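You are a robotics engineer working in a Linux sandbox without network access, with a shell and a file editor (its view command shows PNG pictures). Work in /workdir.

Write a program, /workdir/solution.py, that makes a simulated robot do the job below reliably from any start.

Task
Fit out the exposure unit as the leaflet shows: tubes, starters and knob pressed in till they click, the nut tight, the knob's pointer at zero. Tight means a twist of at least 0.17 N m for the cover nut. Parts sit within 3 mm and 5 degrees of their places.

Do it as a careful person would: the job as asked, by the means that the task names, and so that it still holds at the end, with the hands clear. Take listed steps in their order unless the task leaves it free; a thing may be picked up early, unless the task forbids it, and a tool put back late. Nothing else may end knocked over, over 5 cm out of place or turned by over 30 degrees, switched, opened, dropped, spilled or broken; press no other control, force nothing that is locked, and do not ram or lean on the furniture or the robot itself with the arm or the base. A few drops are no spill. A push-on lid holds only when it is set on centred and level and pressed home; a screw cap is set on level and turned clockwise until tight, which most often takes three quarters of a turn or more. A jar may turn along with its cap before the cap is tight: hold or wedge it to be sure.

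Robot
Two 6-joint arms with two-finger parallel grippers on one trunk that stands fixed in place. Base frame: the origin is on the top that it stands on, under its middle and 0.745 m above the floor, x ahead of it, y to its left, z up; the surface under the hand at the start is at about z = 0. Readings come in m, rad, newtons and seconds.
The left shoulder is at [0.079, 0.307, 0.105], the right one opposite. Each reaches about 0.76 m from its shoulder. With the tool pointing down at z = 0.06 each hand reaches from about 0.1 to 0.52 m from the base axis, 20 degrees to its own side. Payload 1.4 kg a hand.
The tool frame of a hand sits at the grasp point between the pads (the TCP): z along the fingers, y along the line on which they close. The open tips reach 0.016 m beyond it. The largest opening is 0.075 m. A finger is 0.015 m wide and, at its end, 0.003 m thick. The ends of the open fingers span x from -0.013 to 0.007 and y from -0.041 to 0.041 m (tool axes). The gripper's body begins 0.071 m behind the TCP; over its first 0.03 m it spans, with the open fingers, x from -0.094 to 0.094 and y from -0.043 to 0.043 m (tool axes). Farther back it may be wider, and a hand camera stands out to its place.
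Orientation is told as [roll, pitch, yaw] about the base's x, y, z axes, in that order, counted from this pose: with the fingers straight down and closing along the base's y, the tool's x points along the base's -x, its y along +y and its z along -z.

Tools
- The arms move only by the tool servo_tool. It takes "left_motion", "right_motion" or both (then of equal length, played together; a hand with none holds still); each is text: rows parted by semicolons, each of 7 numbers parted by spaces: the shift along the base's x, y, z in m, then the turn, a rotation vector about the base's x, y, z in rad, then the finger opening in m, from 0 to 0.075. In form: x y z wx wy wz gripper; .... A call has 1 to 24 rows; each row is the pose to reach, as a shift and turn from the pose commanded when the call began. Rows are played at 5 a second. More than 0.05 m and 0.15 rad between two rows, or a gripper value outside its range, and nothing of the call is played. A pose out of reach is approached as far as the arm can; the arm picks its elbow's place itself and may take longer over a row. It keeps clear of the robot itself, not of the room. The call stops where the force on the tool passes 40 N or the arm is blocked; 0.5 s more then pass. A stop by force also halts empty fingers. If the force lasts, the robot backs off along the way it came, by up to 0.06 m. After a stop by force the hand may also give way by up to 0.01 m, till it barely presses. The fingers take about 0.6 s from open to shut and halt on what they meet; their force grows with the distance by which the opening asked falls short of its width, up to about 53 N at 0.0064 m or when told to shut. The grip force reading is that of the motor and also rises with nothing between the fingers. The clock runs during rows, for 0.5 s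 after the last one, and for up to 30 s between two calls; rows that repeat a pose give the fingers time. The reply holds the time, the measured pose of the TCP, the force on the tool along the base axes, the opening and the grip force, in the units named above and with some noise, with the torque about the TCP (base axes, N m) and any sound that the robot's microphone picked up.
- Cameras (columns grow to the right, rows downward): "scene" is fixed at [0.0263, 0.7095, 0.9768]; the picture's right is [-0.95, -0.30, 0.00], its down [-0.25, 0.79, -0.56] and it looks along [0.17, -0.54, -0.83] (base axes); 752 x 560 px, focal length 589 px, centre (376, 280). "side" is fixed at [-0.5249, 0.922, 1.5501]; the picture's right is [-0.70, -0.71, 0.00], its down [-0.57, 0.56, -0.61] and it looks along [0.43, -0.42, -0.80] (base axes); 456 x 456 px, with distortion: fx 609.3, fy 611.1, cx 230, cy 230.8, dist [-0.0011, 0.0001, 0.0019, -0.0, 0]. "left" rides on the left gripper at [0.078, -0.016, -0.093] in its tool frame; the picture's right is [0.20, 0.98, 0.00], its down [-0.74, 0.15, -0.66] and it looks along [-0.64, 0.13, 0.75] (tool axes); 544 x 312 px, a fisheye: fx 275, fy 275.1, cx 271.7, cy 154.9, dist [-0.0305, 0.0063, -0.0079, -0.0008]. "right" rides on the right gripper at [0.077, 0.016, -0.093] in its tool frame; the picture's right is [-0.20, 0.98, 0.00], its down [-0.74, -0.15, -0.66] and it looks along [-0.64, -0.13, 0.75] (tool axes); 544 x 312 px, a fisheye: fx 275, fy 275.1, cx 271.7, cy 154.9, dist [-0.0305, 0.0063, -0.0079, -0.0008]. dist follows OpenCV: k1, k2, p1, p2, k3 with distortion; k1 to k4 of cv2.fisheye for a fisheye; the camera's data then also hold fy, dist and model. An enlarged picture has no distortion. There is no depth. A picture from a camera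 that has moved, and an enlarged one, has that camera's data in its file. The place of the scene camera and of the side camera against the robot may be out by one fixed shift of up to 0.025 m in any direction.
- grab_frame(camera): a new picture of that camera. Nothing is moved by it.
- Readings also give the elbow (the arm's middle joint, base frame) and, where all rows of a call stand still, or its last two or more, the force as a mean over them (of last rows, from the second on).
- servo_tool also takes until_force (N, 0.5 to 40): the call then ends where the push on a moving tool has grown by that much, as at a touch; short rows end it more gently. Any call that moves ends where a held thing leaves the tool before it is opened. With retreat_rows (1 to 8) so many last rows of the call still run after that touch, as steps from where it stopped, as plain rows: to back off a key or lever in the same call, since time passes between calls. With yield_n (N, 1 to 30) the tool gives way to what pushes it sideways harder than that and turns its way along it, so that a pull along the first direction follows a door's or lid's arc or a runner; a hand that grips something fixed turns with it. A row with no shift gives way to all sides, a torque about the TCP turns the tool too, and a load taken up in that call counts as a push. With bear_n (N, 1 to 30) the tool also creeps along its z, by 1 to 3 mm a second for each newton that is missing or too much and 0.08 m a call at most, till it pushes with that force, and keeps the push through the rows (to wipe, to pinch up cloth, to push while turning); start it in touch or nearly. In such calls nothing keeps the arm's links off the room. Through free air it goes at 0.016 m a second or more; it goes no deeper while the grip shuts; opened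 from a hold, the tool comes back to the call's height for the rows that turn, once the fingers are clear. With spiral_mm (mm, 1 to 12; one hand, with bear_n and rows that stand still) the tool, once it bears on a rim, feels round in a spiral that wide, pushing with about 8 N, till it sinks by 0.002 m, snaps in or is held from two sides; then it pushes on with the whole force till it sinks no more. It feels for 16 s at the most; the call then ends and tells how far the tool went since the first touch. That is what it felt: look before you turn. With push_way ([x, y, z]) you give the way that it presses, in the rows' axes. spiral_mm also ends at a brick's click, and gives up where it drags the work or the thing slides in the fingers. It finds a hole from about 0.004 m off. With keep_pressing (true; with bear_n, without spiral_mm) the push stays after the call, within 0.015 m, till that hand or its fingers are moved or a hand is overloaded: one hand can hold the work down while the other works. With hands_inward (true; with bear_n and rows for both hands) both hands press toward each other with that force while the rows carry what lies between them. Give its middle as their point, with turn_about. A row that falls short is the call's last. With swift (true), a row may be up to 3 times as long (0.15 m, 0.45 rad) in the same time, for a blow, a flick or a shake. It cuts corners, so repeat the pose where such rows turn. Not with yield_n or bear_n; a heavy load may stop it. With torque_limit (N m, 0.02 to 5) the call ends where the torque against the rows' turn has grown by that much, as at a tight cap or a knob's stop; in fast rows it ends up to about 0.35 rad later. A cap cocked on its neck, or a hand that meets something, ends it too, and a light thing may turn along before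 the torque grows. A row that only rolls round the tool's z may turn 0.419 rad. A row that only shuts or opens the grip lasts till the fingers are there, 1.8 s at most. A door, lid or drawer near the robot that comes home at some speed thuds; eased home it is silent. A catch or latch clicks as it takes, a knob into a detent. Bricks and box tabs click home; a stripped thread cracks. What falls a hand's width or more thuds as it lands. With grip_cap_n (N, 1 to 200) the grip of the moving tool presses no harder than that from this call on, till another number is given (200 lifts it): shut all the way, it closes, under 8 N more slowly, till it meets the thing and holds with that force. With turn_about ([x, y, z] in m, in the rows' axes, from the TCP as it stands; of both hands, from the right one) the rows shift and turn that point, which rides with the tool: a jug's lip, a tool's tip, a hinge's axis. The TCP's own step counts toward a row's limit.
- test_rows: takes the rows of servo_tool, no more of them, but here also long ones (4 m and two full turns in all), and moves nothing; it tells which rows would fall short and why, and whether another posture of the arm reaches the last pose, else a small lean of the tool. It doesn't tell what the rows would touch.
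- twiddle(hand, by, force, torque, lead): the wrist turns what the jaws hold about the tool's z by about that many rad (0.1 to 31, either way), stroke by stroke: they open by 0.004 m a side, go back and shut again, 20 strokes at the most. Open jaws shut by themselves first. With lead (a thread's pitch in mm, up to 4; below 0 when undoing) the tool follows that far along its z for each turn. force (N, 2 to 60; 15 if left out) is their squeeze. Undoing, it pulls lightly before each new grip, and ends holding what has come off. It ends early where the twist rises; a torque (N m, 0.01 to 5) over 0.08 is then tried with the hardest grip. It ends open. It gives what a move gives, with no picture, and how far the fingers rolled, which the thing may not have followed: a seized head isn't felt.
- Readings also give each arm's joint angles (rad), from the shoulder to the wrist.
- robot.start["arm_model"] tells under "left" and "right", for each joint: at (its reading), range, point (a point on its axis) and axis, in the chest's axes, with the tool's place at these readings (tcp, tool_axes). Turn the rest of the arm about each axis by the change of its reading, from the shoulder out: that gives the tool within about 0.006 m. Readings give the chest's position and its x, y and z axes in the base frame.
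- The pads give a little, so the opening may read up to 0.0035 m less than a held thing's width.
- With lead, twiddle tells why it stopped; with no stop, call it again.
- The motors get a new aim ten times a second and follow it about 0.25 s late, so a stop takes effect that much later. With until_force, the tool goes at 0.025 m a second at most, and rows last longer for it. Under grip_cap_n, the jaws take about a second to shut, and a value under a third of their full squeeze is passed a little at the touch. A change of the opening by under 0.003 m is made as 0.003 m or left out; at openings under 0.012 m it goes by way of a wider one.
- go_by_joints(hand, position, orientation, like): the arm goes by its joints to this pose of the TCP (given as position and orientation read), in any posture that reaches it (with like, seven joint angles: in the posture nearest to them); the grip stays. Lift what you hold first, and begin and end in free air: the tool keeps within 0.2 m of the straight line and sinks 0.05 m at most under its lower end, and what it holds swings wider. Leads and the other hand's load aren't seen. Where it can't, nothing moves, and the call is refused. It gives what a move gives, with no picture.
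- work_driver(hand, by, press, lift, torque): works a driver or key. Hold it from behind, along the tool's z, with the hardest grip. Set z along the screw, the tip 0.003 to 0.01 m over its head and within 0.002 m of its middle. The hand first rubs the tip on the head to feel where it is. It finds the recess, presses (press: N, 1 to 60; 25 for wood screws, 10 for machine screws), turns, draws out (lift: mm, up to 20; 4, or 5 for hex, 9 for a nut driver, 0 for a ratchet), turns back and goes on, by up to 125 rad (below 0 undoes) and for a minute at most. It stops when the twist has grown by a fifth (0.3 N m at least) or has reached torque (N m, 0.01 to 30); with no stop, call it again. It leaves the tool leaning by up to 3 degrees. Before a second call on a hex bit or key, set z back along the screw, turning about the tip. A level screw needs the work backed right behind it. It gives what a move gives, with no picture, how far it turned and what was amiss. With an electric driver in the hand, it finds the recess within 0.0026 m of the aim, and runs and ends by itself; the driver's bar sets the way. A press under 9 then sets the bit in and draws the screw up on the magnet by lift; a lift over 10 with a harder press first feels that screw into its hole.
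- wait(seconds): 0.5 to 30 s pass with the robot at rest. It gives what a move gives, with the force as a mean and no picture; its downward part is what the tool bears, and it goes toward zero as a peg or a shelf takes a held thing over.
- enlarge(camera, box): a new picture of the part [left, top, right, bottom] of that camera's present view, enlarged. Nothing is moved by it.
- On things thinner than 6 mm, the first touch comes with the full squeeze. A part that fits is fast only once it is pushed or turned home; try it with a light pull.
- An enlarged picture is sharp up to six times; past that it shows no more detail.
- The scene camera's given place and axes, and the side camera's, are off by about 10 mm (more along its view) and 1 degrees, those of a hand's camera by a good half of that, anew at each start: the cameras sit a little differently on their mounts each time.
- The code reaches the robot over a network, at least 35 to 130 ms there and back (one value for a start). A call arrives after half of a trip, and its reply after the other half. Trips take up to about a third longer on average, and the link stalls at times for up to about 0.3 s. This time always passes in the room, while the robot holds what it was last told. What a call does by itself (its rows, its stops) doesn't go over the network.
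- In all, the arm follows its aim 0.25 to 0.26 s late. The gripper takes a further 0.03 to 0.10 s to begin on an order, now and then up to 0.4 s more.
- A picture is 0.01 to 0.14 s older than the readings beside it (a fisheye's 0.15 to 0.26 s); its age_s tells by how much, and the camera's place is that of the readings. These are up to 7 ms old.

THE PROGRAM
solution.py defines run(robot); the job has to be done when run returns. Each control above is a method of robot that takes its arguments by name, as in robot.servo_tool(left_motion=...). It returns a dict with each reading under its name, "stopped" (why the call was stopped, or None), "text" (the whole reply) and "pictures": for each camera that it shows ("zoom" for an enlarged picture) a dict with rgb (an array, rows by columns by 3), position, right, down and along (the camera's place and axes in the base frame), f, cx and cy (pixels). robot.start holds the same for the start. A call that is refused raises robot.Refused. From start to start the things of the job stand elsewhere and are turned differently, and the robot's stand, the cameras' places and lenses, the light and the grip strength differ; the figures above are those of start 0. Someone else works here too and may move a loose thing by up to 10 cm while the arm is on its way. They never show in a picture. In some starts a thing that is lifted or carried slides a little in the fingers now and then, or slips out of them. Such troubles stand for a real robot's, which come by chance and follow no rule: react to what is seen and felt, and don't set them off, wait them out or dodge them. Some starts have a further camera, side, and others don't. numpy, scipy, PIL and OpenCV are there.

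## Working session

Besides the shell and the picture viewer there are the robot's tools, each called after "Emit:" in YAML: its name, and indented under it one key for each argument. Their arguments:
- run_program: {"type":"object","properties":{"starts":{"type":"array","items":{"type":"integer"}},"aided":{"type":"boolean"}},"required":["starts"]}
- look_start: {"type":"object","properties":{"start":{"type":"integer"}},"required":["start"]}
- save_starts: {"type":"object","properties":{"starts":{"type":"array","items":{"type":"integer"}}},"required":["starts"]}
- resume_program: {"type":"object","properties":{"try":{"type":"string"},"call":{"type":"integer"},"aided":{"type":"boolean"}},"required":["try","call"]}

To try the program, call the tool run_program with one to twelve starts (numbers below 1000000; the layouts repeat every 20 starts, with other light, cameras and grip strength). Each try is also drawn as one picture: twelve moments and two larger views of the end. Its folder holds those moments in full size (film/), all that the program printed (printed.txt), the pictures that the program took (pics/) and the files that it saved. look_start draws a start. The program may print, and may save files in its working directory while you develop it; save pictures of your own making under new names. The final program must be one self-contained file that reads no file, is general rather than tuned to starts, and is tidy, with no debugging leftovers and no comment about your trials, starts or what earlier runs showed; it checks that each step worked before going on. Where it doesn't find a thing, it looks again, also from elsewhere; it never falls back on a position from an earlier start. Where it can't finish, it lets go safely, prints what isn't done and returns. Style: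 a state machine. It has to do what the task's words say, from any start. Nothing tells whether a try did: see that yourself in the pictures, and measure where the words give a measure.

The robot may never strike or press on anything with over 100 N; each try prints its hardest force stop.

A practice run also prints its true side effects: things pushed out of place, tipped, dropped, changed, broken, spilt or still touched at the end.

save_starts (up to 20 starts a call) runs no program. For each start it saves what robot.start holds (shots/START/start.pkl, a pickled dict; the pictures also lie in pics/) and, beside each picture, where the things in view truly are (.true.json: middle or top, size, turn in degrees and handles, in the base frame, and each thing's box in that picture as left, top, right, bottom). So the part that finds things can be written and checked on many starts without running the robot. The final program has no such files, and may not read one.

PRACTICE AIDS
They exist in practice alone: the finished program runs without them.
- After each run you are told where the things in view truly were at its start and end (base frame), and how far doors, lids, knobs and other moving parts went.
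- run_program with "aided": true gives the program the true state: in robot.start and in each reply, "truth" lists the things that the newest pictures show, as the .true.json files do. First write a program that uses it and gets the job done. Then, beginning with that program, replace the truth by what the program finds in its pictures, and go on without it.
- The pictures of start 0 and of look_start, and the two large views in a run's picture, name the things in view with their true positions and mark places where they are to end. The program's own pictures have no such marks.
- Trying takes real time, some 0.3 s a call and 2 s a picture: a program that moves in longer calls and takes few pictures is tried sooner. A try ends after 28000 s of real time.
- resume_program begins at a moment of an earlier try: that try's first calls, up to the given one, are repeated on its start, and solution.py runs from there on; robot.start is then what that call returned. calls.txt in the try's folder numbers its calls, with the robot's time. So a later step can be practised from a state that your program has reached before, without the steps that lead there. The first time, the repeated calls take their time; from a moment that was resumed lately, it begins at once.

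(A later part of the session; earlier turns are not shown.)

```bash
cd /workdir && cat src/b_vision.py
```

```text
# ---------------------------------------------------------------- pictures and model fitting

GROUND, BLUE, WHITE, BLACK, STEEL, GREEN, RED, BRASS, VIOLET, HAND = range(10)
PAINT = np.array([(150, 138, 118), (65, 90, 125), (235, 230, 222), (50, 50, 50), (150, 148, 145), (45, 140, 75),
                  (205, 40, 40), (175, 125, 25), (180, 165, 220), (50, 50, 50)], float)
CHANNELS = np.array([[1 / 3, 1 / 3, 1 / 3], [-1, 0, 1], [-0.6, 1.2, -0.6]])


class View:
    """A picture with its camera. `T` is the camera's pose as far as it is known."""

    def __init__(self, picture):
        self.rgb = np.asarray(picture["rgb"])
        axes = np.array([picture["right"], picture["down"], picture["along"]], float).T
        self.T = pose(picture["position"], squared_up(axes))
        self.f = np.array([picture["f"], picture.get("fy", picture["f"])], float)
        self.c = np.array([picture["cx"], picture["cy"]], float) - 0.5
        self.k = np.array(picture["dist"], float) if picture.get("model") == "fisheye" else None
        self.size = np.array(self.rgb.shape[1::-1])
        self.channels = (self.rgb.astype(np.float32) @ CHANNELS.T).astype(np.float32)
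        self.cover, self.slopes = [], {}
        self.open = np.ones(self.rgb.shape[:2], bool)

    def bend(self, angle):
        return angle * (1 + sum(k * angle ** (2 * i + 2) for i, k in enumerate(self.k)))

    def project(self, P):
        X = (P - self.T[:3, 3]) @ self.T[:3, :3]
        if self.k is None:
            return X[..., :2] / np.maximum(X[..., 2:], 1e-4) * self.f + self.c
        r = norm(X[..., :2], axis=-1, keepdims=True) + 1e-12
        return X[..., :2] / r * self.bend(np.minimum(np.arctan2(r, X[..., 2:]), 1.4)) * self.f + self.c

    def rays(self, uv):
        m = (np.asarray(uv, float) - self.c) / self.f
        if self.k is not None:
            r = norm(m, axis=-1, keepdims=True) + 1e-12
            angles = np.linspace(0, 1.4, 200)
            m = m / r * np.tan(np.interp(r, self.bend(angles), angles))
        return unit(np.concatenate([m, np.ones_like(m[..., :1])], -1)) @ self.T[:3, :3].T

    def on_level(self, uv, z):
        """Where the rays through these pixels meet the level plane at height z."""
        d = self.rays(uv)
        return self.T[:3, 3] + d * ((z - self.T[2, 3]) / np.minimum(d[..., 2:], -1e-3))

    def inside(self, uv, margin=3):
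        ok = np.all((uv >= margin) & (uv <= self.size - 1 - margin), axis=-1)
        if self.k is not None:
            ok &= norm((uv - self.c) / self.f, axis=-1) < 0.98
        return ok

    def pixels(self, uv):
        """The rows and columns of the pixels nearest to uv."""
        u, v = np.moveaxis(np.clip(np.rint(uv), 0, self.size - 1).astype(int), -1, 0)
        return v, u

    def lattice(self, step):
        return np.mgrid[0:self.size[1]:step, 0:self.size[0]:step].transpose(1, 2, 0)[..., ::-1].astype(float)

    def levelled(self, cell):
        """The same picture as a camera at this place would take it looking straight down, a pixel for each cell."""
        half = int(1.4 * self.T[2, 3] / cell)
        top = View({"rgb": np.zeros((2 * half, 2 * half, 3), np.uint8), "position": self.T[:3, 3], "right": -EY,
                    "down": -EX, "along": -EZ, "f": self.T[2, 3] / cell, "cx": half, "cy": half})
        uv = self.project(top.on_level(top.lattice(1), 0)).astype(np.float32)
        top.channels = cv2.remap(cv2.GaussianBlur(self.channels, (0, 0), 0.8), uv, None, cv2.INTER_LINEAR)
        top.open = self.inside(uv, 6) & self.open[self.pixels(uv)]
        return top

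    def blank_out(self, bodies):
        """Marks the pixels that show these bodies or the hand as of no use."""
        uv = self.lattice(3)
        free = np.isinf(cast([*bodies, *self.cover], self.T[:3, 3], self.rays(uv).reshape(-1, 3))[0])
        free = ndimage.binary_erosion(free.reshape(uv.shape[:2]) & self.inside(uv, 0), border_value=1)
        self.open = np.kron(free, np.ones((3, 3), bool))[:self.size[1], :self.size[0]]

    def painted(self):
        """For each paint, which pixels could have it."""
        r, g, b = np.log(cv2.GaussianBlur(self.rgb, (0, 0), 0.7) + 8.0).transpose(2, 0, 1)
        red, blue, light = r - g, b - g, np.exp(g - np.percentile(g, 85))
        grey = (np.abs(red) < 0.14) & (np.abs(blue) < 0.17)
        return {BLUE: (red < -0.08) & (blue > 0.06), WHITE: (red > -0.2) & (red < 0.4) & (np.abs(blue) < 0.2),
                BLACK: grey & (light < 0.72), STEEL: (np.abs(red) < 0.08) & (np.abs(blue) < 0.11) | (light > 1.3),
                GREEN: (red < -0.25) & (blue < -0.1), RED: red > 0.55, VIOLET: (blue > 0.08) & (red > -0.06),
                BRASS: (blue < -0.35 - red) & (red > -0.05) & (red < 0.5)}

    def pixel_size(self, p):
        return norm(p - self.T[:3, 3], axis=-1) / self.f[0]

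    def slope(self, blur):
        """Colour gradients (rows, columns, direction, channel), scaled to read as the height of a step."""
        if blur not in self.slopes:
            soft = cv2.GaussianBlur(self.channels, (0, 0), blur)
            both = [cv2.Sobel(soft, cv2.CV_32F, dx, 1 - dx, ksize=1) for dx in (1, 0)]
            self.slopes = {blur: np.stack(both, 2) * (1.25 * blur)}
        return self.slopes[blur]


def box(x0, x1, y0, y1, z0, z1, paint):
    return wedge(z0, (x0, x1, y0, y1), z1, (x0, x1, y0, y1), paint)


def wedge(z0, section0, z1, section1, paint):
    """The block between two level rectangles (x0, x1, y0, y1): its eight corners and its paint."""
    levels = sorted([(z0, section0), (z1, section1)])
    return [(x, y, z) for z, s in levels for x in sorted(s[:2]) for y in sorted(s[2:])], paint


class Shape:
    """A rigid model made of blocks and of rounds along z (x, y, radius, bore, z0, z1, paint)."""

    FACES = np.array([(0, 1, 2), (4, 6, 5), (0, 4, 1), (2, 3, 6), (0, 2, 4), (1, 5, 3)])
    EDGES = np.array([(a, a | bit) for a in range(8) for bit in (1, 2, 4) if not a & bit])

    def __init__(self, blocks=(), rounds=()):
        self.corners = np.array([corners for corners, _ in blocks], float).reshape(-1, 8, 3)
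        self.paints = np.array([paint for _, paint in blocks], int)
        self.rounds = np.array(rounds, float).reshape(-1, 7)
        a, b, c = (self.corners[:, self.FACES[:, k]] for k in range(3))
        self.normals = unit(np.cross(b - a, c - a))
        self.offsets = (self.normals * a).sum(2)
        self.points = self.edges(np.zeros(3), lambda at: np.full(len(at), 0.004))[0]
        self.lo, self.hi = self.points.min(0), self.points.max(0)
        ring = spins(12)[:, :3, 0]
        self.pieces = [*self.corners, *[np.vstack([(x, y, z) + r * ring for z in zs]) for x, y, r, _, *zs, _ in self.rounds]]

    def contains(self, P, margin):
        """Which of the points lie in the shape grown by the margin."""
        x, y, r, _, z0, z1, _ = self.rounds.T
        in_block = (np.einsum("...i,kfi->...kf", P, self.normals) < self.offsets + margin).all(-1).any(-1)
        X, Y, Z = np.moveaxis(P[..., None], -2, 0)
        return in_block | ((np.hypot(X - x, Y - y) < r + margin) & (Z > z0 - margin) & (Z < z1 + margin)).any(-1)

    @staticmethod
    def passing(eye, d, centres, radii):
        """The pairs of a ray and a ball that it passes through."""
        to = centres - eye
        return np.nonzero((to ** 2).sum(1) - (d @ to.T) ** 2 < radii ** 2)

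    def block_hits(self, eye, d):
        centres = self.corners.mean(1)
        ray, k = self.passing(eye, d, centres, norm(self.corners - centres[:, None], axis=2).max(1))
        rate = np.einsum("pfi,pi->pf", self.normals[k], d[ray])
        t = (self.offsets - self.normals @ eye)[k] / np.where(rate == 0, 1e-12, rate)
        enter = np.where(rate < 0, t, -np.inf)
        hit = enter.max(1) <= np.where(rate < 0, np.inf, t).min(1)
        ray, k, enter = ray[hit], k[hit], enter[hit]
        yield ray, enter.max(1), self.paints[k], self.normals[k, enter.argmax(1)]

    def round_hits(self, eye, d):
        x, y, r, _, z0, z1, _ = self.rounds.T
        ray, k = self.passing(eye, d, np.c_[x, y, (z0 + z1) / 2], np.hypot(r, (z1 - z0) / 2))
        x, y, r, bore, z0, z1, paint = self.rounds[k].T
        flat, rise, e = d[ray] * (1, 1, 0), d[ray, 2] + 1e-12, np.c_[eye[0] - x, eye[1] - y, 0 * x]
        a, b = (flat ** 2).sum(1) + 1e-12, (flat * e).sum(1)
        for radius, side in ((r, 1), (bore, -1)):
            root = b * b - a * ((e * e).sum(1) - radius ** 2)
            t = (-b - side * np.sqrt(np.abs(root))) / a
            hit = (root > 0) & (eye[2] + t * rise > z0) & (eye[2] + t * rise < z1)
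            yield ray[hit], t[hit], paint[hit], side * unit(e + t[:, None] * flat)[hit]
        t = (np.where(rise < 0, z1, z0) - eye[2]) / rise
        off = norm(e + t[:, None] * flat, axis=1)
        hit = (off < r) & (off >= bore)
        yield ray[hit], t[hit], paint[hit], -np.sign(rise[hit])[:, None] * EZ

    def hits(self, eye, d):
        """All that the rays d from eye meet: the ray's number, depth, paint and surface normal."""
        if len(self.corners):
            yield from self.block_hits(eye, d)
        if len(self.rounds):
            yield from self.round_hits(eye, d)

    def edges(self, eye, step):
        """Points and directions on all that may show as an edge from eye; step(points) gives their spacing."""
        lines, P, D = [self.corners[:, self.EDGES].reshape(-1, 2, 3)], [], []
        for x, y, r, bore, z0, z1, _ in self.rounds:
            for radius, z in itertools.product((r, bore)[:1 + (bore > 0)], (z0, z1)):
                count = np.clip(2 * np.pi * radius / step(np.array([[x, y, z]]))[0], 8, 48)
                a = np.linspace(0, 2 * np.pi, int(count), endpoint=False)
                P.append(np.c_[x + radius * np.cos(a), y + radius * np.sin(a), np.full(len(a), z)])
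                D.append(np.c_[-np.sin(a), np.cos(a), 0 * a])
            e = eye[:2] - (x, y)
            for side in (-1, 1):
                a = np.arctan2(e[1], e[0]) + side * np.arccos(r / max(norm(e), r))
                lines.append([[(x + r * np.cos(a), y + r * np.sin(a), z) for z in (z0, z1)]])
        start, end = np.concatenate(lines).transpose(1, 0, 2)
        counts = np.minimum(np.rint(norm(end - start, axis=1) / step((start + end) / 2)), 90).astype(int)
        line = np.repeat(np.arange(len(counts)), counts)
        share = (np.arange(len(line)) - (counts.cumsum() - counts)[line] + 0.5) / counts[line]
        P.append(start[line] + share[:, None] * (end - start)[line])
        D.append(unit(end - start)[line])
        return np.vstack(P), np.vstack(D)


def cast(bodies, eye, d):
    """Depth, paint and surface normal of what the rays d from eye meet first among the (shape, pose) pairs."""
    depth, paint, normal = np.full(len(d), np.inf), np.zeros(len(d), int), np.tile(EZ, (len(d), 1))
    for shape, T in bodies:
        for ray, t, colour, n in shape.hits(apply(inv(T), eye), d @ T[:3, :3]):
            nearer = np.flatnonzero((t > 0) & (t < depth[ray]))
            k = nearer[np.argsort(-t[nearer])]
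            depth[ray[k]], paint[ray[k]], normal[ray[k]] = t[k], colour[k], n[k] @ T[:3, :3].T
    return depth, paint, normal


class Outline:
    """The edge points of a shape that a view shows, with the change of colour to expect across each."""

    def __init__(self, view, shape, T, others=(), spacing=7, clip=True):
        eye = view.T[:3, 3]
        P, D = shape.edges(apply(inv(T), eye), lambda at: spacing * view.pixel_size(apply(T, at)))
        W = apply(T, P)
        uv = view.project(W)
        along = (view.project(W + 1e-4 * D @ T[:3, :3].T) - uv) / 1e-4
        reach = norm(W - eye, axis=1)
        keep = ((W - eye) @ view.T[:3, 2] > 0.02) & (norm(along, axis=1) * reach > 0.25 * view.f[0])
        self.total = int(keep.sum())
        if clip:
            keep &= view.inside(uv)
        P, uv, reach, n = P[keep], uv[keep], reach[keep], unit(along[keep]) @ [[0, 1], [-1, 0]]
        bodies = [(shape, T), *others, *view.cover]
        pixel, rays = reach / view.f[0], [view.rays(uv + s * n) for s in (-0.3, 0.3)]
        (ta, pa, na), (tb, pb, nb) = (cast(bodies, eye, d) for d in rays)
        behind = (np.minimum([ta, tb], 9) - reach) / pixel
        touch = (np.abs(behind * (np.array(rays) * [na, nb]).sum(2)) < 1) & (np.abs(behind) < 25)
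        seen = touch.any(0) & (touch | (behind > -2.5)).all(0) & (pa != HAND) & (pb != HAND)
        keep = seen & ((pa != pb) | ((na * nb).sum(1) < 0.6) | (~touch & (behind > 10)).any(0))
        _, first = np.unique(np.round(P * 5000), axis=0, return_index=True)
        keep &= np.isin(np.arange(len(P)), first)
        self.view, self.P, self.n = view, P[keep], n[keep]
        pa, pb, na, nb = pa[keep], pb[keep], na[keep], nb[keep]
        a, b = (PAINT[p] * (0.55 + 0.45 * np.maximum(m[:, 2:], 0)) @ CHANNELS.T for p, m in ((pa, na), (pb, nb)))
        change = b - a
        vague = ((pa == GROUND) | (pb == GROUND)) & (pa != BLACK) & (pb != BLACK)
        change[vague, 0] *= 0.25
        self.signed = (norm(change, axis=1) > 28) & (pa != STEEL) & (pb != STEEL) & ((pa != pb) | (pa == WHITE))
        self.change = unit(change)
        self.weight = np.where(self.signed, 1.0, 0.6)

    def response(self, step):
        """How much the colour steps (points, ..., channel) look like each point's edge, from 0 to 1."""
        extra = (slice(None),) + (None,) * (step.ndim - 2)
        size = np.where(self.signed[extra], np.maximum((step * self.change[extra]).sum(-1), 0), norm(step, axis=-1))
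        return size ** 2 / (size ** 2 + np.where(self.signed, 22.0, 14.0)[extra] ** 2), size

    def score(self, T, shifts, blur):
        """The mean response with the shape at T moved by each of the shifts."""
        uv = self.view.project(apply(T, self.P)[:, None] + shifts[None])
        pixels = self.view.pixels(uv)
        slope = self.view.slope(blur)[pixels]
        step = slope[:, :, 0] * self.n[:, :1, None] + slope[:, :, 1] * self.n[:, 1:, None]
        good = np.where(self.view.inside(uv) & self.view.open[pixels], self.response(step)[0], 0.25)
        return self.weight @ good / max(self.weight.sum(), 8)

    def candidates(self, T, width):
        """Edges found across each point within `width` pixels: their offsets and strengths."""
        uv = self.view.project(apply(T, self.P))
        s = np.arange(-width - 2.0, width + 2.1, 0.5)
        across = uv[:, None] + s[None, :, None] * self.n[:, None]
        tangent = (self.n @ [[0, -1], [1, 0]])[:, None]
        colour = sum(cv2.remap(self.view.channels, (across + t * tangent).astype(np.float32), None, cv2.INTER_LINEAR,
                               borderMode=cv2.BORDER_REPLICATE) for t in (-2, -1, 0, 1, 2)) / 5
        good, size = self.response(ndimage.gaussian_filter1d(colour, 1.6, axis=1, order=1) * 6.0)
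        left, middle, right = size[:, :-2], size[:, 1:-1], size[:, 2:]
        peak = (middle > left) & (middle >= right)
        offset = s[1:-1] + 0.25 * (left - right) / np.where(peak, left - 2 * middle + right, -1e9)
        return offset, np.where(peak, good[:, 1:-1], 0)

    def jacobian(self, T):
        W = apply(T, self.P)
        uv = self.view.project(W)
        push = np.stack([((self.view.project(W + 1e-5 * e) - uv) * self.n).sum(1) / 1e-5 for e in np.eye(3)], 1)
        return np.c_[push, np.cross(W - T[:3, 3], push)]


class Fit:
    """A shape's pose refined on the edges in some views, from a guess T with covariance `prior`."""

    def __init__(self, views, shape, T, prior, others=(), widths=(12, 6, 3, 1.5, 1), spacing=7, centre=None):
        belief = np.linalg.inv(prior + 1e-12 * np.eye(6))
        centre = T if centre is None else centre
        self.T, self.cov, self.support, self.points = T, prior, 0.0, 0
        for width in widths:
            outlines = [o for o in (Outline(v, shape, self.T, others, spacing) for v in views) if len(o.P)]
            if not outlines:
                self.support, self.points = 0.0, 0
                return
            found = [o.candidates(self.T, int(np.ceil(2.5 * width))) for o in outlines]
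            offset, strength = (np.vstack(part) for part in zip(*found))
            J = np.vstack([o.jacobian(self.T) for o in outlines])
            weight = np.concatenate([o.weight for o in outlines])
            drift, step = gap(self.T, centre), np.zeros(6)
            for sigma in width * np.array([1, 1, 0.8, 0.8, 0.6, 0.6]):
                near = strength * np.exp(-0.5 * ((offset - (J @ step)[:, None]) / sigma) ** 2)
                sure = near.sum(1)
                target = (near * offset).sum(1) / (sure + 1e-9)
                w = weight * sure / (sure + 0.25) / (sigma + 0.5) ** 2 * min(1.0, 80 / len(J))
                H = J.T @ (J * w[:, None]) + belief
                step = np.linalg.solve(H, J.T @ (w * target) - belief @ drift)
            self.T, self.cov = moved(self.T, step[:3], step[3:]), np.linalg.inv(H)
            close = strength * np.exp(-0.5 * ((offset - (J @ step)[:, None]) / 1.5) ** 2)
            self.support, self.points = float(weight @ close.max(1) / weight.sum()), len(J)


def search(view, shape, poses, shifts, blur, others=(), keep=1, spacing=10):
    """The best few of all poses combined with all shifts, each with its score."""
    found = []
    for T in poses:
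        outline = Outline(view, shape, T, others, spacing, clip=False)
        if len(outline.P):
            scores = np.concatenate([outline.score(T, part, blur) for part in np.array_split(shifts, 1 + len(shifts) // 800)])
            found.append((scores.max(), moved(T, shifts[scores.argmax()])))
    return sorted(found, key=lambda entry: -entry[0])[:keep]


def grid(reach, step, a=EX, b=EY):
    """Shifts that fill a disc in the plane of a and b."""
    ticks = np.arange(-np.ceil(reach / step), np.ceil(reach / step) + 1) * step
    return np.array([u * a + v * b for u in ticks for v in ticks if np.hypot(u, v) <= reach + step / 2])


def locate(view, shape, T, cov, others=(), tries=14):
    """The best fit of a shape that is expected at T with covariance cov; it searches first if the doubt is wide."""
    P = apply(T, shape.points)
    shown = P[view.inside(view.project(P))]
    middle = (shown if len(shown) else P).mean(0)
    pixel, arm = view.pixel_size(middle), lever(middle - T[:3, 3])[:3]
    across = view.T[:3, :2].T @ arm
    doubt = np.sqrt(np.linalg.eigvalsh(across @ cov @ across.T).max()) / pixel
    if doubt < 6:
        return Fit([view], shape, T, cov, others, widths=(max(doubt, 3), 3, 1.5, 1))
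    steps = np.random.default_rng(1).multivariate_normal(np.zeros(6), cov, tries) * (np.arange(tries) > 0)[:, None]
    steps -= steps @ across.T @ np.linalg.solve(across @ cov @ across.T, across @ cov)
    blur = float(np.clip(np.rint(doubt / 8), 2, 6))
    shifts = grid(2.8 * doubt * pixel, 1.5 * blur * pixel, *view.T[:3, :2].T)
    found = search(view, shape, [moved(T, step[:3], step[3:]) for step in steps], shifts, blur, others, keep=3)
    fits = [Fit([view], shape, start, cov, others, widths=(8, 5, 3, 1.5, 1), centre=T) for _, start in found or [(0, T)]]
    return max(fits, key=lambda fit: fit.support)


def likeness(view, shape, T, others):
    """How far the picture has the shape's paints where the shape should show, and how much of it is in sight."""
    eye, uv = view.T[:3, 3], view.project(apply(T, shape.points))
    uv = np.stack(np.meshgrid(*np.linspace(uv.min(0), uv.max(0), 48).T), -1).reshape(-1, 2)
    rays = view.rays(uv)
    depth, paint, _ = cast([(shape, T)], eye, rays)
    shown = (depth < cast([*others, *view.cover], eye, rays)[0] + 0.002) & view.inside(uv) & np.isfinite(depth)
    masks, counts = view.painted(), np.bincount(paint[shown], minlength=HAND)
    shares = [masks[p][view.pixels(uv[shown & (paint == p)])].mean() for p in masks if counts[p]]
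    weights = [np.sqrt(counts[p]) for p in masks if counts[p]]
    return np.average(shares, weights=weights) if shares else 0.0, shown.sum() / max(np.isfinite(depth).sum(), 1)
```

```bash
cd /workdir && cat src/d_linkage.py src/e_arm.py
```

```text
# ---------------------------------------------------------------- arm geometry

class Linkage:
    """Closed-form kinematics of an arm, for one set of joint angles or for many at once.

    The right arm is the mirror image of the left one. Poses are in the robot's base frame."""

    REACH, UPPER, FORE, WRIST, TOOL = 0.02, 0.264, np.array([-0.06, 0.245]), 0.074, np.array([0.044, 0, 0.1662])

    def __init__(self, model, chest, side):
        self.mirror = np.outer([1, side, 1, 1], [1, side, 1, 1])
        self.foot = (np.array([*model["point"][0][:2], model["point"][1][2]]) + chest) * (1, side, 1)
        self.low, self.high = np.array(model["range"])[[0, 1, 3, 4, 5, 6]].T
        self.side = side

    def frames(self, q):
        """For a left arm: a point on each joint's axis, those axes, and the tool's pose."""
        yaw, shoulder, elbow, wrist, swing, roll = np.moveaxis(np.asarray(q, float)[..., None], -2, 0)
        out = np.cos(yaw) * EX - np.sin(yaw) * EY
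        across = np.cross(EZ, out)

        def pitched(angle):
            return np.cos(angle) * out - np.sin(angle) * EZ, np.sin(angle) * out + np.cos(angle) * EZ

        fore, hand = pitched(shoulder + elbow), pitched(shoulder + elbow + wrist)
        p2 = self.foot + self.REACH * out
        p3 = p2 + self.UPPER * pitched(shoulder)[1]
        p4 = p3 + self.FORE[0] * fore[0] + self.FORE[1] * fore[1]
        p5 = p4 + self.WRIST * hand[1]
        z = np.sin(swing) * hand[1] - np.cos(swing) * across
        x = np.cos(roll) * hand[0] - np.sin(roll) * np.cross(z, hand[0])
        T = np.zeros(z.shape[:-1] + (4, 4))
        T[..., :3, :] = np.stack([x, np.cross(z, x), z, p5 + self.TOOL[0] * x + self.TOOL[2] * z], -1)
        T[..., 3, 3] = 1
        points = np.stack([self.foot + 0 * out, p2, p3, p4, p5, p5], -2)
        return points, np.stack([0 * out - EZ, across, across, across, -hand[0], -z], -2), T

    def forward(self, q):
        return self.frames(q)[2] * self.mirror

    def joints(self, q):
        """The places of the joints and their axes."""
        points, axes, _ = self.frames(q)
        return points * (1, self.side, 1), axes * (self.side, 1, self.side)

    def inverse(self, T):
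        """The joint angles for tool poses T; not a number where a pose is out of reach."""
        T = T * self.mirror
        x, z = T[..., :3, 0], T[..., :3, 2]
        w = T[..., :3, 3] - self.TOOL[0] * x - self.TOOL[2] * z - self.foot
        out = unit(w * (1, 1, 0))
        across = np.cross(EZ, out)
        swing = np.arccos(np.clip(-(z * across).sum(-1), -1, 1))
        pitch = np.arctan2(-(z * out).sum(-1), -z[..., 2]) + np.pi
        rest = np.cos(pitch)[..., None] * out - np.sin(pitch)[..., None] * EZ
        roll = np.arctan2(-(x * np.cross(z, rest)).sum(-1), (x * rest).sum(-1))
        r = (w * out).sum(-1) - self.REACH - self.WRIST * np.sin(pitch)
        h = w[..., 2] - self.WRIST * np.cos(pitch)
        fore = norm(self.FORE)
        cosine = (r * r + h * h - self.UPPER ** 2 - fore ** 2) / (2 * self.UPPER * fore)
        bend = np.arccos(np.where(np.abs(cosine) < 1, cosine, np.nan))
        shoulder = np.arctan2(r, h) - np.arctan2(fore * np.sin(bend), self.UPPER + fore * np.cos(bend))
        elbow = bend - np.arctan2(*self.FORE)
        return np.stack([np.arctan2(-out[..., 1], out[..., 0]), shoulder, elbow, pitch - shoulder - elbow, swing, roll], -1)

    def room(self, q):
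        """How far the joint angles are from their limits and from the stretched elbow."""
        low = np.maximum(self.low, (-2.0, -1.3, 0.55, -1.5, 0.5, -3))
        return np.nan_to_num(np.minimum(q - low, self.high - q).min(-1), nan=-9.0)

    def weight_torques(self, q, force, point, own=1):
        """The torque about each joint from the arm's own weight and from a vertical force at a point of the tool."""
        points, axes, T = self.frames(q)
        p2, p3, p4, p5 = (points[..., k, :] for k in (1, 2, 3, 4))
        masses = [(1, 1.0, (p2 + p3) / 2), (2, 0.9, (p3 + p4) / 2), (2, 0.45, p4), (3, 0.4, p5), (5, 0.9, p5 + 0.05 * T[..., :3, 2])]
        loads = [(last, -9.8 * kg * own * EZ, at) for last, kg, at in masses] + [(5, force, T[..., :3, :3] @ point + T[..., :3, 3])]
        return sum((axes * np.cross(at[..., None, :] - points, f)).sum(-1) * (np.arange(6) <= last) for last, f, at in loads)
# ---------------------------------------------------------------- the arms

WIDE = 0.075


class Trouble(Exception):
    """A step did not go as it should."""


class Arm:
    """An arm with its hand camera. It learns from pictures where the tool truly is, and works round the friction.

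    A link's true angle is its reading, plus an offset, a sag under weight, a give under the motor's push and a
    local rest. A Kalman filter estimates these along with the arm's foot and the camera's mount."""

    BAND = np.array([0.0072, 0.018, 0.017, 0.015, 0.0145, 0.0135])
    RIPPLE = np.array([0.0012, 0.0025, 0.0025, 0.002, 0.0018, 0.002])
    STIFFNESS = np.array([80, 80, 80, 10, 10, 10])
    LOCAL = np.array([0.001, 0.001, 0.001, 0.0025, 0.002, 0.004])

    def __init__(self, robot, name):
        self.robot, self.name, self.side = robot, name, 1 if name == "left" else -1
        self.linkage = Linkage(robot.start["arm_model"][name], np.array(robot.start["chest position"]), self.side)
        self.base, self.mount = pose(), self.linkage.mirror * MOUNT @ np.diag([self.side, self.side, 1, 1])
        self.terms = np.array([np.zeros(6), (0, 0.001, 0.001, 0.013, 0.018, 0), (0.45, 0, 0, 0.12, 0.25, 0.05), np.zeros(6)])
        doubt = [np.full(6, 0.035), (0, 0.001, 0.002, 0.01, 0.01, 0), (0.12, 0.03, 0.03, 0.1, 0.1, 0.1), self.LOCAL,
                 (0.02, 0.02, 0.006, 0.012, 0.012, 0.03), (0.0045, 0.0045, 0.0045, 0.01, 0.01, 0.01)]
        self.cov = np.diag(np.concatenate(doubt) ** 2)
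        self.lens = View(robot.start["pictures"][name])
        self.read(robot.start)
        self.aim, self.opening, self.squeeze = self.q.copy(), WIDE, 200
        self.held, self.grip, self.heard = None, None, []
        self.load, self.brace = np.zeros(6), np.zeros(6)
        self.parked = self.linkage.inverse(pose((0.24, 0.3 * self.side, 0.17), rot(-0.3 * EY) @ DOWN))
        self.parked[0] = -0.8 if name == "left" else 0

    # where the tool is

    def read(self, reply):
        R = Rotation.from_euler("xyz", reply[self.name + "_orientation"]).as_matrix() @ DOWN
        self.q = self.linkage.inverse(pose(reply[self.name + "_position"], R))
        self.width = reply[self.name + "_grip_width"]
        self.force = np.array(reply[self.name + "_wrist_force"])

    def factors(self, q, lag):
        return np.ones(6), self.linkage.weight_torques(q, *self.load.reshape(2, 3)), -np.clip(lag, -1.5 * self.BAND, 1.5 * self.BAND), np.ones(6)

    def bias(self, q, lag=0.0):
        return sum(term * factor for term, factor in zip(self.terms, self.factors(q, lag)))

    @property
    def links(self):
        return self.q + self.bias(self.q, self.aim - self.q)

    def tool_at(self, links):
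        return self.base @ self.linkage.forward(links)

    def links_for(self, T):
        return self.linkage.inverse(inv(self.base) @ T)

    def room(self, links):
        return self.linkage.room(links - self.bias(links))

    @property
    def tool(self):
        return self.tool_at(self.links)

    def jacobian(self, point):
        places, axes = self.linkage.joints(self.links)
        axes = axes @ self.base[:3, :3].T
        return np.c_[np.cross(axes, point - apply(self.base, places)), axes].T

    # looking

    def photo(self, points=None):
        """A picture from the hand's camera: the whole view, or enlarged about some points."""
        self.lens.T = self.tool @ self.mount
        if points is None:
            view = View(self.robot.grab_frame(camera=self.name)["pictures"][self.name])
        else:
            uv = np.clip(self.lens.project(points), 0, self.lens.size)
            size = int(np.clip(np.ptp(uv, axis=0).max() + 30, 130, self.lens.size[1]))
            corner = np.clip((uv.min(0) + uv.max(0) - size) / 2, 0, self.lens.size - size).astype(int)
            box = [int(value) for value in (*corner, *(corner + size))]
            view = View(self.robot.enlarge(camera=self.name, box=box)["pictures"]["zoom"])
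        view.T, view.cover = self.lens.T, [(hand_shape(self.width, slack=0.001), self.tool)]
        return view

    def influence(self, point, carried):
        """How the filter's errors move the place at which something seems to be."""
        J, R = self.jacobian(point), np.kron(np.eye(2), self.tool[:3, :3])
        arm = [J * factor for factor in self.factors(self.q, self.aim - self.q)] + [lever(point - self.base[:3, 3])]
        return -np.c_[np.hstack(arm) * (not carried), lever(point - (self.tool @ self.mount)[:3, 3]) @ R]

    def doubt(self, T, cov, carried=False):
        """The covariance of the pose at which a thing will show, if its own is cov."""
        G = self.influence(T[:3, 3], carried)
        return cov + G @ self.cov @ G.T + 1e-12 * np.eye(6)

    def learn(self, view, T, cov, fit, carried=False):
        """Shares what a fit found out between the filter and the thing expected at T; gives the thing's pose."""
        S, tool = self.doubt(T, cov, carried), self.tool
        gain = self.cov @ self.influence(T[:3, 3], carried).T @ inv(S)
        step, own = gain @ gap(fit.T, T), cov @ inv(S) @ gap(fit.T, T)
        self.cov = self.cov - gain @ (S - fit.cov) @ gain.T
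        self.terms = self.terms + step[:24].reshape(4, 6)
        self.base, self.mount = moved(self.base, step[24:27], step[27:30]), moved(self.mount, step[30:33], step[33:])
        T, seen = moved(T, own[:3], own[3:]), inv(view.T) @ fit.T
        if carried:
            T = self.tool @ self.mount @ seen
        else:
            self.base = T @ inv(self.tool @ self.mount @ seen) @ self.base
        view.T = self.tool @ self.mount
        view.cover = [(shape, self.tool @ inv(tool) @ at) for shape, at in view.cover]
        return T

    # moving

    def call(self, control, **arguments):
        before, reply = self.q, getattr(self.robot, control)(**arguments)
        self.read(reply)
        self.heard += re.findall(r"snap|click|pop|thud|crack", reply["text"].partition("heard:")[2].partition("\n")[0])
        keep = np.ones(36)
        keep[18:24] = np.exp(-np.abs(self.q - before).sum() / 0.6)
        self.terms[3] *= keep[18]
        self.cov *= np.outer(keep, keep)
        self.cov[18:24, 18:24] += np.diag((1 - keep[18] ** 2) * self.LOCAL ** 2)
        return reply

    def bracing(self, aims):
        return -self.linkage.weight_torques(aims, *self.load.reshape(2, 3), own=0) / self.STIFFNESS

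    def play(self, aims, rest=2, **options):
        """Commands these joint angles row by row, braced against the load; raises Trouble if the robot stops."""
        fade = np.r_[np.linspace(1, 0, len(aims) + 1)[1:], np.zeros(rest)]
        aims = np.array([*aims, *[aims[-1]] * rest])
        braces = self.bracing(aims) + fade[:, None] * (self.brace - self.bracing(self.aim))
        for part in np.split(np.arange(len(aims)), range(24, len(aims), 24)):
            start = self.linkage.forward(self.aim + self.brace)
            rows = [(*gap(T, start), self.opening) for T in self.linkage.forward(aims[part] + braces[part])]
            text = "; ".join(" ".join(f"{value:.5f}" for value in row) for row in rows)
            reply = self.call("servo_tool", **{self.name + "_motion": text}, **options)
            self.aim, self.brace = aims[part[-1]].copy(), braces[part[-1]]
            if reply["stopped"]:
                self.aim, self.brace = self.q.copy(), np.zeros(6)
                raise Trouble(f"the {self.name} arm was stopped: {reply['stopped']}")
        return reply

    def bear(self, push=0.0):
        """Sets the load that the next rows brace against: the held part's weight, less a downward push (N) on it."""
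        weight, point = (self.held.kind.weight, self.grip[:3, 3]) if self.held else (0.0, TIP * EZ)
        self.load = np.r_[(push - weight) * EZ, point * (1, self.side, 1)]

    def push(self, force):
        """Bears straight down with this force (N), on something that keeps the tool where it is."""
        before, flex = self.load[2], self.bias(self.q)
        self.bear(force)
        rows = 2 + int(abs(self.load[2] - before) / 3.5)
        return self.play(np.linspace(self.aim, self.aim + flex - self.bias(self.q), rows)[1:])

    def relax(self):
        """Takes all strain out of the joints."""
        self.play(self.paced([self.aim, self.q], 0.1))

    def paced(self, path, speed):
        """The joint path cut into rows that move the tool at about this speed (m/s)."""
        path = np.array(path)
        fine = np.concatenate([np.linspace(a, b, 12)[1:] for a, b in zip(path, path[1:])])
        T = self.linkage.forward(np.vstack([path[:1], fine]))
        turns = Rotation.from_matrix(T[1:, :3, :3] @ np.swapaxes(T[:-1, :3, :3], 1, 2)).magnitude()
        effort = np.r_[0, np.cumsum(np.maximum(norm(np.diff(T[:, :3, 3], axis=0), axis=1), turns / 3)) + 1e-9]
        count = int(np.ceil(effort[-1] / (speed / 5)))
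        steps = np.r_[0.5, np.ones(count - 1), 0.5, 0.25] if count > 1 else np.ones(1)
        marks = steps.cumsum() / steps.sum() * effort[-1]
        return np.stack([np.interp(marks, effort, column) for column in np.vstack([path[:1], fine]).T], 1)

    def follow(self, rows, free=True):
        """Takes the links through these angles, leading each joint by its friction."""
        at, aim, aims = self.links, self.aim.copy(), []
        way, run = np.where(np.abs(self.aim - self.q) > 0.6 * self.BAND, np.sign(self.aim - self.q), 0), np.zeros(6)
        for links in rows:
            go = np.abs(links - at) > 0.0012
            turn = go & (np.sign(links - at) != way)
            way = np.where(go, np.sign(links - at), way)
            led = links - self.bias(links, way * self.BAND) + way * self.BAND
            run = np.where(turn, 0, run) + go * np.abs(links - at)
            onward = aim + (links - at) - (self.bias(links) - self.bias(at))
            aim = np.where(turn | (go & (run > 0.05)), led, np.where(go, onward, aim))
            at = np.where(go, links, at)
            aims.append(aim)
        reply = self.play(self.paced([self.aim, *aims], 0.2) if self.jumps(aims) else aims, rest=3)
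        self.aim += 0.6 * free * (run > 0.025) * np.clip(self.q + way * self.BAND - self.aim, -0.008, 0.008)
        return reply

    def go(self, links, speed=0.17):
        return self.follow(self.paced([self.links, links], speed))

    def jumps(self, aims):
        T = self.linkage.forward(np.array([self.aim, *aims]))
        steps = np.array([gap(b, a) for a, b in zip(T, T[1:])])
        return max(norm(steps[:, :3], axis=1).max() / 0.047, norm(steps[:, 3:], axis=1).max() / 0.14) > 1

    def line(self, T):
        """The joint path on which the tool goes straight to T."""
        now = self.tool
        step = gap(T, now)
        path = self.links_for(np.array([moved(now, k * step[:3], k * step[3:]) for k in np.linspace(0, 1, 5)[1:]]))
        if self.room(path).min() < min(0, self.room(self.links) - 0.01):
            raise Trouble(f"the {self.name} arm cannot reach there")
        return path

    def slide(self, T, speed=0.06, free=True):
        return self.follow(self.paced([self.links, *self.line(T)], speed), free)

    def grope(self, poses):
        """Goes slowly through poses that may lie a little inside what the held part touches."""
        path = [self.links, *self.links_for(np.array(poses))]
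        if self.room(np.array(path[1:])).min() < -0.02:
            raise Trouble(f"the {self.name} arm cannot reach there")
        return self.follow(np.vstack([np.vstack([self.paced([a, b], 0.018), b]) for a, b in zip(path, path[1:])]), free=False)

    def feel(self, force, width):
        """Feels round for a hole under the held part."""
        rows = "; ".join([f"0 0 0 0 0 0 {self.opening}"] * 4)
        reply = self.call("servo_tool", **{self.name + "_motion": rows}, bear_n=force, spiral_mm=width, push_way=[0, 0, -1])
        self.aim, self.brace = self.q.copy(), np.zeros(6)
        return reply

    def home_in(self, T, point, tolerance, tries=8):
        """Nudges single joints until the tool is at T, within tolerances taken at the point; gives the worst share."""
        choices = np.array(list(itertools.product((False, True), repeat=6)))
        for attempt in range(tries + 1):
            error = lever(point - T[:3, 3]) @ gap(T, self.tool) / tolerance
            worst = max(norm(error[:2]), abs(error[2]), norm(error[3:5]), abs(error[5]))
            if worst < 1 or attempt == tries:
                return worst
            J, lag = self.jacobian(point) / tolerance[:, None], self.aim - self.q
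            steps = np.linalg.pinv(J * choices[:, None], 1e-6) @ error
            turning = steps * lag < 0.6 * self.BAND * np.abs(steps)
            scatter = choices * self.RIPPLE * np.where(turning, 1.0, 0.6)
            cost = ((steps @ J.T - error) ** 2).sum(1) + scatter ** 2 @ (J ** 2).sum(0)
            best = 1 + cost[1:].argmin()
            way = np.sign(steps[best])
            led = steps[best] + (0.85 * way * self.BAND - lag) * (1 + self.terms[2]) * turning[best]
            self.play(self.paced([self.aim, self.aim + led * choices[best]], 0.1))

    def set_fingers(self, opening, squeeze=200):
        cap = {} if squeeze == self.squeeze else {"grip_cap_n": squeeze}
        self.opening, self.squeeze = opening, squeeze
        return self.play([self.aim], rest=2, **cap)
```

```bash
cd /workdir && cat src/f_plan.py src/f_search.py
```

```text
# ---------------------------------------------------------------- planning

SPARE = 0.012
CHANCE = np.random.default_rng(2)


class Terrain:
    """Height maps of all that stands on the table, grown sideways by several margins."""

    CELL, CORNER, SIZE = 0.002, np.array([-0.7, -0.9]), (600, 950)
    MARGINS = (0.002, 0.004, 0.008, 0.014, 0.024, 0.05)

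    def __init__(self, pieces):
        top, self.maps, reached = np.full(self.SIZE, TABLE, np.float32), {}, 0
        for P in sorted(pieces, key=lambda P: P[:, 2].max()):
            corners = np.rint((P[:, :2] - self.CORNER) / self.CELL).astype(np.int32)
            cv2.fillConvexPoly(top, cv2.convexHull(corners[:, ::-1].copy()), float(P[:, 2].max()))
        for margin in (0, *self.MARGINS):
            ticks = np.arange(-round((margin - reached) / self.CELL), round((margin - reached) / self.CELL) + 1)
            top = cv2.dilate(top, (np.hypot(*np.meshgrid(ticks, ticks)) <= ticks[-1] + 0.45).astype(np.uint8))
            self.maps[margin], reached = top.ravel(), margin

    def cells(self, P):
        i, j = np.moveaxis(np.rint((P[..., :2] - self.CORNER) / self.CELL).astype(int), -1, 0)
        return np.clip(i, 0, self.SIZE[0] - 1) * self.SIZE[1] + np.clip(j, 0, self.SIZE[1] - 1)

    def headroom(self, P, margins):
        """For each margin, the least height of the points over the map grown by it."""
        cells = self.cells(P)
        return np.array([(P[..., 2] - self.maps[margin][cells]).min(-1) for margin in margins])

    def clearance(self, P):
        """About how near the points come to anything, up to the widest margin."""
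        return np.minimum(self.headroom(P, self.MARGINS).T, self.MARGINS).max(-1)


def arm_points(arm, links):
    """Points along the middle of the forearm and the wrist."""
    places = apply(arm.base, arm.linkage.joints(links)[0])
    return np.concatenate([np.linspace(places[..., k, :], places[..., k + 1, :], 5, axis=-2) for k in (2, 3)], -2)


def rate(arm, terrain, tools, opening, lift):
    """What it costs to work at each of the tool poses: infinite where it is out of reach or blocked."""
    links = arm.links_for(tools)
    room = np.minimum(arm.room(links), arm.room(arm.links_for(raised(tools, lift))))
    cost = np.where(room > 0.05, 3 * np.exp(-np.abs(room) / 0.12) + 1.2 * (1 + tools[:, 2, 2]), np.inf)
    usable, (fingers, body) = np.flatnonzero(np.isfinite(cost)), hand_points(opening)
    for k in np.array_split(usable, 1 + len(usable) // 3000):
        cost[k] += np.interp(terrain.clearance(apply_all(tools[k], body)), (0.004, 0.008, 0.014, 0.024), (4, 1.5, 0.5, 0), left=np.inf)
        cost[k] += np.where(terrain.clearance(arm_points(arm, links[k])) < 0.05, np.inf, 0)
        k = k[np.isfinite(cost[k])]
        blocked = terrain.headroom(apply_all(tools[k], fingers), (0, 0.002, 0.004, 0.008)) < 0.001
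        cost[k] += np.where(blocked[0], np.inf, (4, 1, 0.3) @ blocked[1:])
    return cost


def rate_grips(arm, terrain, kind, sites, lift):
    """The cost of each grip (columns) at each of the part's poses (rows)."""
    cost = np.zeros((len(sites), len(kind.grips)))
    for width in np.unique(kind.widths):
        chosen = kind.widths == width
        cost[:, chosen] = rate(arm, terrain, combine(sites, kind.grips[chosen]), width + SPARE, lift).reshape(len(sites), -1)
    return cost


def rest_sites(terrain, kind, count):
    """Poses in which the part can be put down on free ground, and what it costs to let go of it in each."""
    attitudes = [(LYING if kind is TUBE else np.eye(3), 0.0)]
    if kind in (STARTER, NUT):
        attitudes += [(LYING, 0.0), *[(rot(EY * lean * DEG), (lean / 12) ** 2) for lean in (7, 14, 20)]]
    samples = CHANCE.uniform((-0.3, -0.5, 0), (0.25, 0.45, 2 * np.pi), (5 * count, 3))
    chosen = CHANCE.integers(len(attitudes), size=len(samples))
    lying = np.array([kind.resting(R, 0, 0, 0) for R, _ in attitudes])[chosen]
    sites = np.array([pose((x, y, 0), yaw=yaw) for x, y, yaw in samples]) @ lying
    around = terrain.maps[0][terrain.cells(sites[:, None, :2, 3] + 0.025 * spins(8)[:, :2, 0])]
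    level = terrain.maps[0.004][terrain.cells(apply_all(sites, kind.cloud))].max(1)
    sites[:, 2, 3] += level
    uneven = around.min(1) < level
    crowded = terrain.headroom(apply_all(sites, kind.cloud), (0.008, 0.014, 0.024)) < -0.001
    free = (level <= 0) & ~crowded[0] & (~uneven | (kind.weight > 1))
    costs = np.array([cost for _, cost in attitudes])[chosen] + 0.5 * crowded.sum(0) + uneven
    return sites[free][:count], costs[free][:count]


class Move:
    """One pick and one place: which arm takes the part with which grip, and where it puts it."""

    REGRASP = 5.0

    def __init__(self, arms, terrains, kind, T, seats, whim=0.0):
        """Plans the first move of the cheapest way from the pose T to one of the seats; whim varies the grip."""
        starts, goals = T @ kind.turns, raised(combine(np.array(seats), kind.turns), kind.drop)
        leaning = np.arccos(np.clip(-(goals[0] @ kind.grips)[:, 2, 2], -1, 1)) > kind.lean
        off_centre = 12 * norm(kind.grips[:, :3, 3] * (1, 1, kind is TUBE), axis=1) * (kind.radius > 0.05)

        def costs(sites, lift):
            return np.stack([rate_grips(arm, terrain, kind, sites, lift) for arm, terrain in zip(arms, terrains)], 1)

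        taking = costs(starts, 0.05) + off_centre + whim * CHANCE.random((len(arms), len(kind.grips)))
        sites, putting = goals, costs(goals, kind.lift) + np.where(leaning, np.inf, 0)
        if (taking.min(0) + putting.min(0)).min() > self.REGRASP + 1:
            rests, release = rest_sites(terrains[0], kind, 150000 // len(kind.grips))
            release += 2 * norm(rests[:, :3, 3] - T[:3, 3], axis=1)
            there = costs(rests, 0.05)
            for _ in range(2):
                onward = (there + putting.min(0)).min((1, 2)) + release + self.REGRASP
                putting = np.vstack([putting[:len(goals)], there + onward[:, None, None]])
            sites = np.vstack([goals, rests])
        total = taking.min(0) + putting.min(0)
        a, g = np.unravel_index(total.argmin(), total.shape)
        self.cost, self.arm, self.width, site = total[a, g], arms[a], kind.widths[g], putting[:, a, g].argmin()
        self.start, self.grip, self.end = starts[taking[:, a, g].argmin()], kind.grips[g], sites[site]
        self.seat = seats[site // len(kind.turns)] if site < len(goals) else None


def lifted(arm, links, height):
    """The joint angles with the tool that much higher, leaning outward as far as the arm needs."""
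    T, across = raised(arm.tool_at(links), height), arm.linkage.joints(links)[1][1] @ arm.base[:3, :3].T
    options = arm.links_for(np.array([moved(T, turn=-lean * DEG * across) for lean in (0, 8, 16, 24, 32, 40)]))
    return options[np.argmax(arm.room(options) > 0.05)]


def route(arm, terrain, goal):
    """The joint angles by way of which the arm gets to the goal, low and with the hand and its load clear of all."""
    if not arm.room(goal) > -0.02:
        raise Trouble(f"the {arm.name} arm cannot reach there")
    fingers, body = hand_points(arm.width)
    cloud = np.vstack([fingers[::3], body, *([apply(arm.grip, arm.held.kind.cloud)] if arm.held else [])])

    def leg(a, b, upright=False):
        """The cost of going from a to b; straight up from a, it only has to get no nearer to things than it is."""
        links = np.linspace(a, b, 2 + int(np.abs(b - a).sum() / 0.05))
        P = apply_all(arm.tool_at(links), cloud)
        clear = np.minimum(terrain.clearance(P), terrain.clearance(arm_points(arm, links)) - 0.026)
        worst = clear.min() + upright * max(0.024 - clear[0], 0)
        length = norm(np.diff(P, axis=0), axis=2).mean(1).sum()
        risk = np.interp(worst, (0.0039, 0.008, 0.014, 0.024), (4, 0.8, 0.2, 0), left=np.inf)
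        return (length + 0.05) * (1 + 3 * P[..., 2].mean() * bool(arm.held)) + risk

    def rises(links):
        steps = [lifted(arm, links, height) for height in (0.015, 0.03, 0.05, 0.08, 0.12)]
        return [(0.0, [links]), *[(leg(links, up, True), [links, up]) for up in steps if arm.room(up) >= 0]]

    starts, ends = rises(arm.links), rises(goal)
    ways = [(c + leg(a[-1], b[-1]) + d, a + b[::-1]) for (c, a), (d, b) in itertools.product(starts, ends)]
    direct = norm(gap(arm.tool_at(goal), arm.tool)[:3]) + 0.1 * np.abs(goal - arm.links).sum()
    for count in (60, 200) if min(cost for cost, _ in ways) > 2 * direct + 0.3 else ():
        between = arm.tool_at(arm.links + CHANCE.uniform(0.1, 0.9, (6 * count, 1)) * (goal - arm.links))
        nudges = CHANCE.normal((0, 0, 0.04, 0, 0, 0), (0.06, 0.06, 0.03, 0.1, 0.1, 0.25), (6 * count, 6))
        vias = arm.links_for(np.array([moved(T, nudge[:3], nudge[3:]) for T, nudge in zip(between, nudges)]))
        vias = vias[arm.room(vias) > 0.03]
        for via in vias[terrain.clearance(apply_all(arm.tool_at(vias), cloud)) > 0.013][:count]:
            (c, a), (d, b) = (min(((cost + leg(way[-1], via), way) for cost, way in side), key=lambda entry: entry[0])
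                              for side in (starts, ends))
            ways.append((c + d, a + [via] + b[::-1]))
        if min(cost for cost, _ in ways) < 3:
            break
    cost, way = min(ways, key=lambda entry: entry[0])
    if not np.isfinite(cost):
        raise Trouble(f"the {arm.name} arm has no free way")
    return way[1:]
# ---------------------------------------------------------------- finding things

AREA = np.array([(-0.36, -0.66), (0.37, 0.62)])


def turned(attitudes, count):
    return combine(spins(count), np.array([pose(R=R) for R in attitudes]))


def lies(kind):
    """The attitudes, all the way round, in which a part may lie."""
    if kind.mark is None:
        return turned([LYING if kind is TUBE else np.eye(3)], 60)[:60 // min(len(kind.turns), 2)]
    standing = spins(24 // len(kind.turns))
    return np.vstack([standing, [pose(R=DOWN)], turned([LYING], 24)])


def on_table(P):
    return np.all((P[..., :2] > AREA[0]) & (P[..., :2] < AREA[1]), axis=-1)


def spots(view, paint, least, most):
    """The middles of the patches of a paint whose area (square metres) lies within the bounds, largest first."""
    mask = (view.painted()[paint] & view.open).astype(np.uint8)
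    _, _, stats, middles = cv2.connectedComponentsWithStats(mask)
    areas = stats[1:, cv2.CC_STAT_AREA] * view.pixel_size(view.on_level(middles[1:], 0)) ** 2
    return [middles[1 + k] for k in np.argsort(-areas) if least < areas[k] < most]


def best_fit(view, shape, starts, others, least):
    """Of the fits from these starting poses, the one that matches best; None if its support, its likeness or the share
    of it that is in sight is under the least."""
    rated = []
    for T in starts:
        fit = Fit([view], shape, T, spread(0.008, (6, 6, 8)), others, widths=(8, 5, 3, 2, 1.5, 1))
        alike, shown = likeness(view, shape, fit.T, others)
        if np.all(np.array([fit.support, alike, shown]) > least):
            rated.append((fit.support + alike + 0.1 * fit.T[2, 2], fit))
    return max(rated, key=lambda entry: entry[0])[1] if rated else None


def find_unit(view):
    """The unit, anywhere in the view."""
    view.blank_out([])
    top = view.levelled(0.003)
    for uv in spots(view, BLUE, 0.008, 0.3)[:2]:
        starts = pose(view.on_level(uv, 0.04) * (1, 1, 0)) @ spins(60)
        found = search(top, UNIT, starts, grid(0.11, 0.008), 2, keep=6, spacing=7)
        fit = best_fit(view, UNIT, [T for _, T in found], [], (0.5, 0.5, 0.4))
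        if fit:
            return fit
    return None


def find_large(view, kind, level, others):
    """A large part, anywhere in the view."""
    top, found = view.levelled(0.003), []
    tile = np.array([(x, y, 0) for x in np.arange(-0.1, 0.1, 0.007) for y in np.arange(-0.1, 0.1, 0.007)])
    for middle in view.T[:3, 3] * (1, 1, 0) + grid(0.25, 0.2):
        uv = top.project(middle + tile)
        shifts = tile[on_table(middle + tile) & top.inside(uv) & top.open[top.pixels(uv)]]
        if len(shifts):
            starts = [kind.resting(T[:3, :3], *middle[:2], level) for T in lies(kind)]
            found += search(top, kind.shape, starts, shifts, 1.5, keep=2, spacing=5)
    starts = [T for _, T in sorted(found, key=lambda entry: -entry[0])[:4]]
    return best_fit(view, kind.shape, starts, others, (0.58, 0.85, 0.8 if kind is TUBE else 0.55))


def find_small(view, kind, place, level, others):
    """A small part, in an enlarged view of its place."""
    starts = np.array([kind.resting(T[:3, :3], *place[:2], level) for T in lies(kind)])
    upright, shifts = starts[:, 2, 2] > 0.5, grid(0.016, 0.0015)
    found = [T for chosen in (upright, ~upright) for _, T in search(view, kind.shape, starts[chosen], shifts, 4, others, 3, 5)]
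    return best_fit(view, kind.shape, found, others, (0.5, 0.62, 0.75))


def settled(kind, T, eye, terrain):
    """The pose T, moved along the line of sight until the part rests flat, and its covariance."""
    up = T[2, :3]
    flat = EZ * np.sign(up[2]) if abs(up[2]) > 0.7 else unit(up * (1, 1, 0))
    R = turn_onto(T[:3, :3] @ flat, EZ) @ T[:3, :3]
    levels = terrain.maps[0][terrain.cells(apply(T, kind.shape.points))]
    z = kind.resting(R, 0, 0, levels.max())[2, 3]
    if flat @ up < np.cos(5 * DEG) or abs(z - T[2, 3]) > 0.007 or np.mean(levels == levels.max()) < 0.6:
        return T, spread(0.004, 4)
    return pose(eye + (T[:3, 3] - eye) * (z - eye[2]) / (T[2, 3] - eye[2]), R), spread((0.004, 0.004, 0.001), (1.5, 1.5, 4))
```

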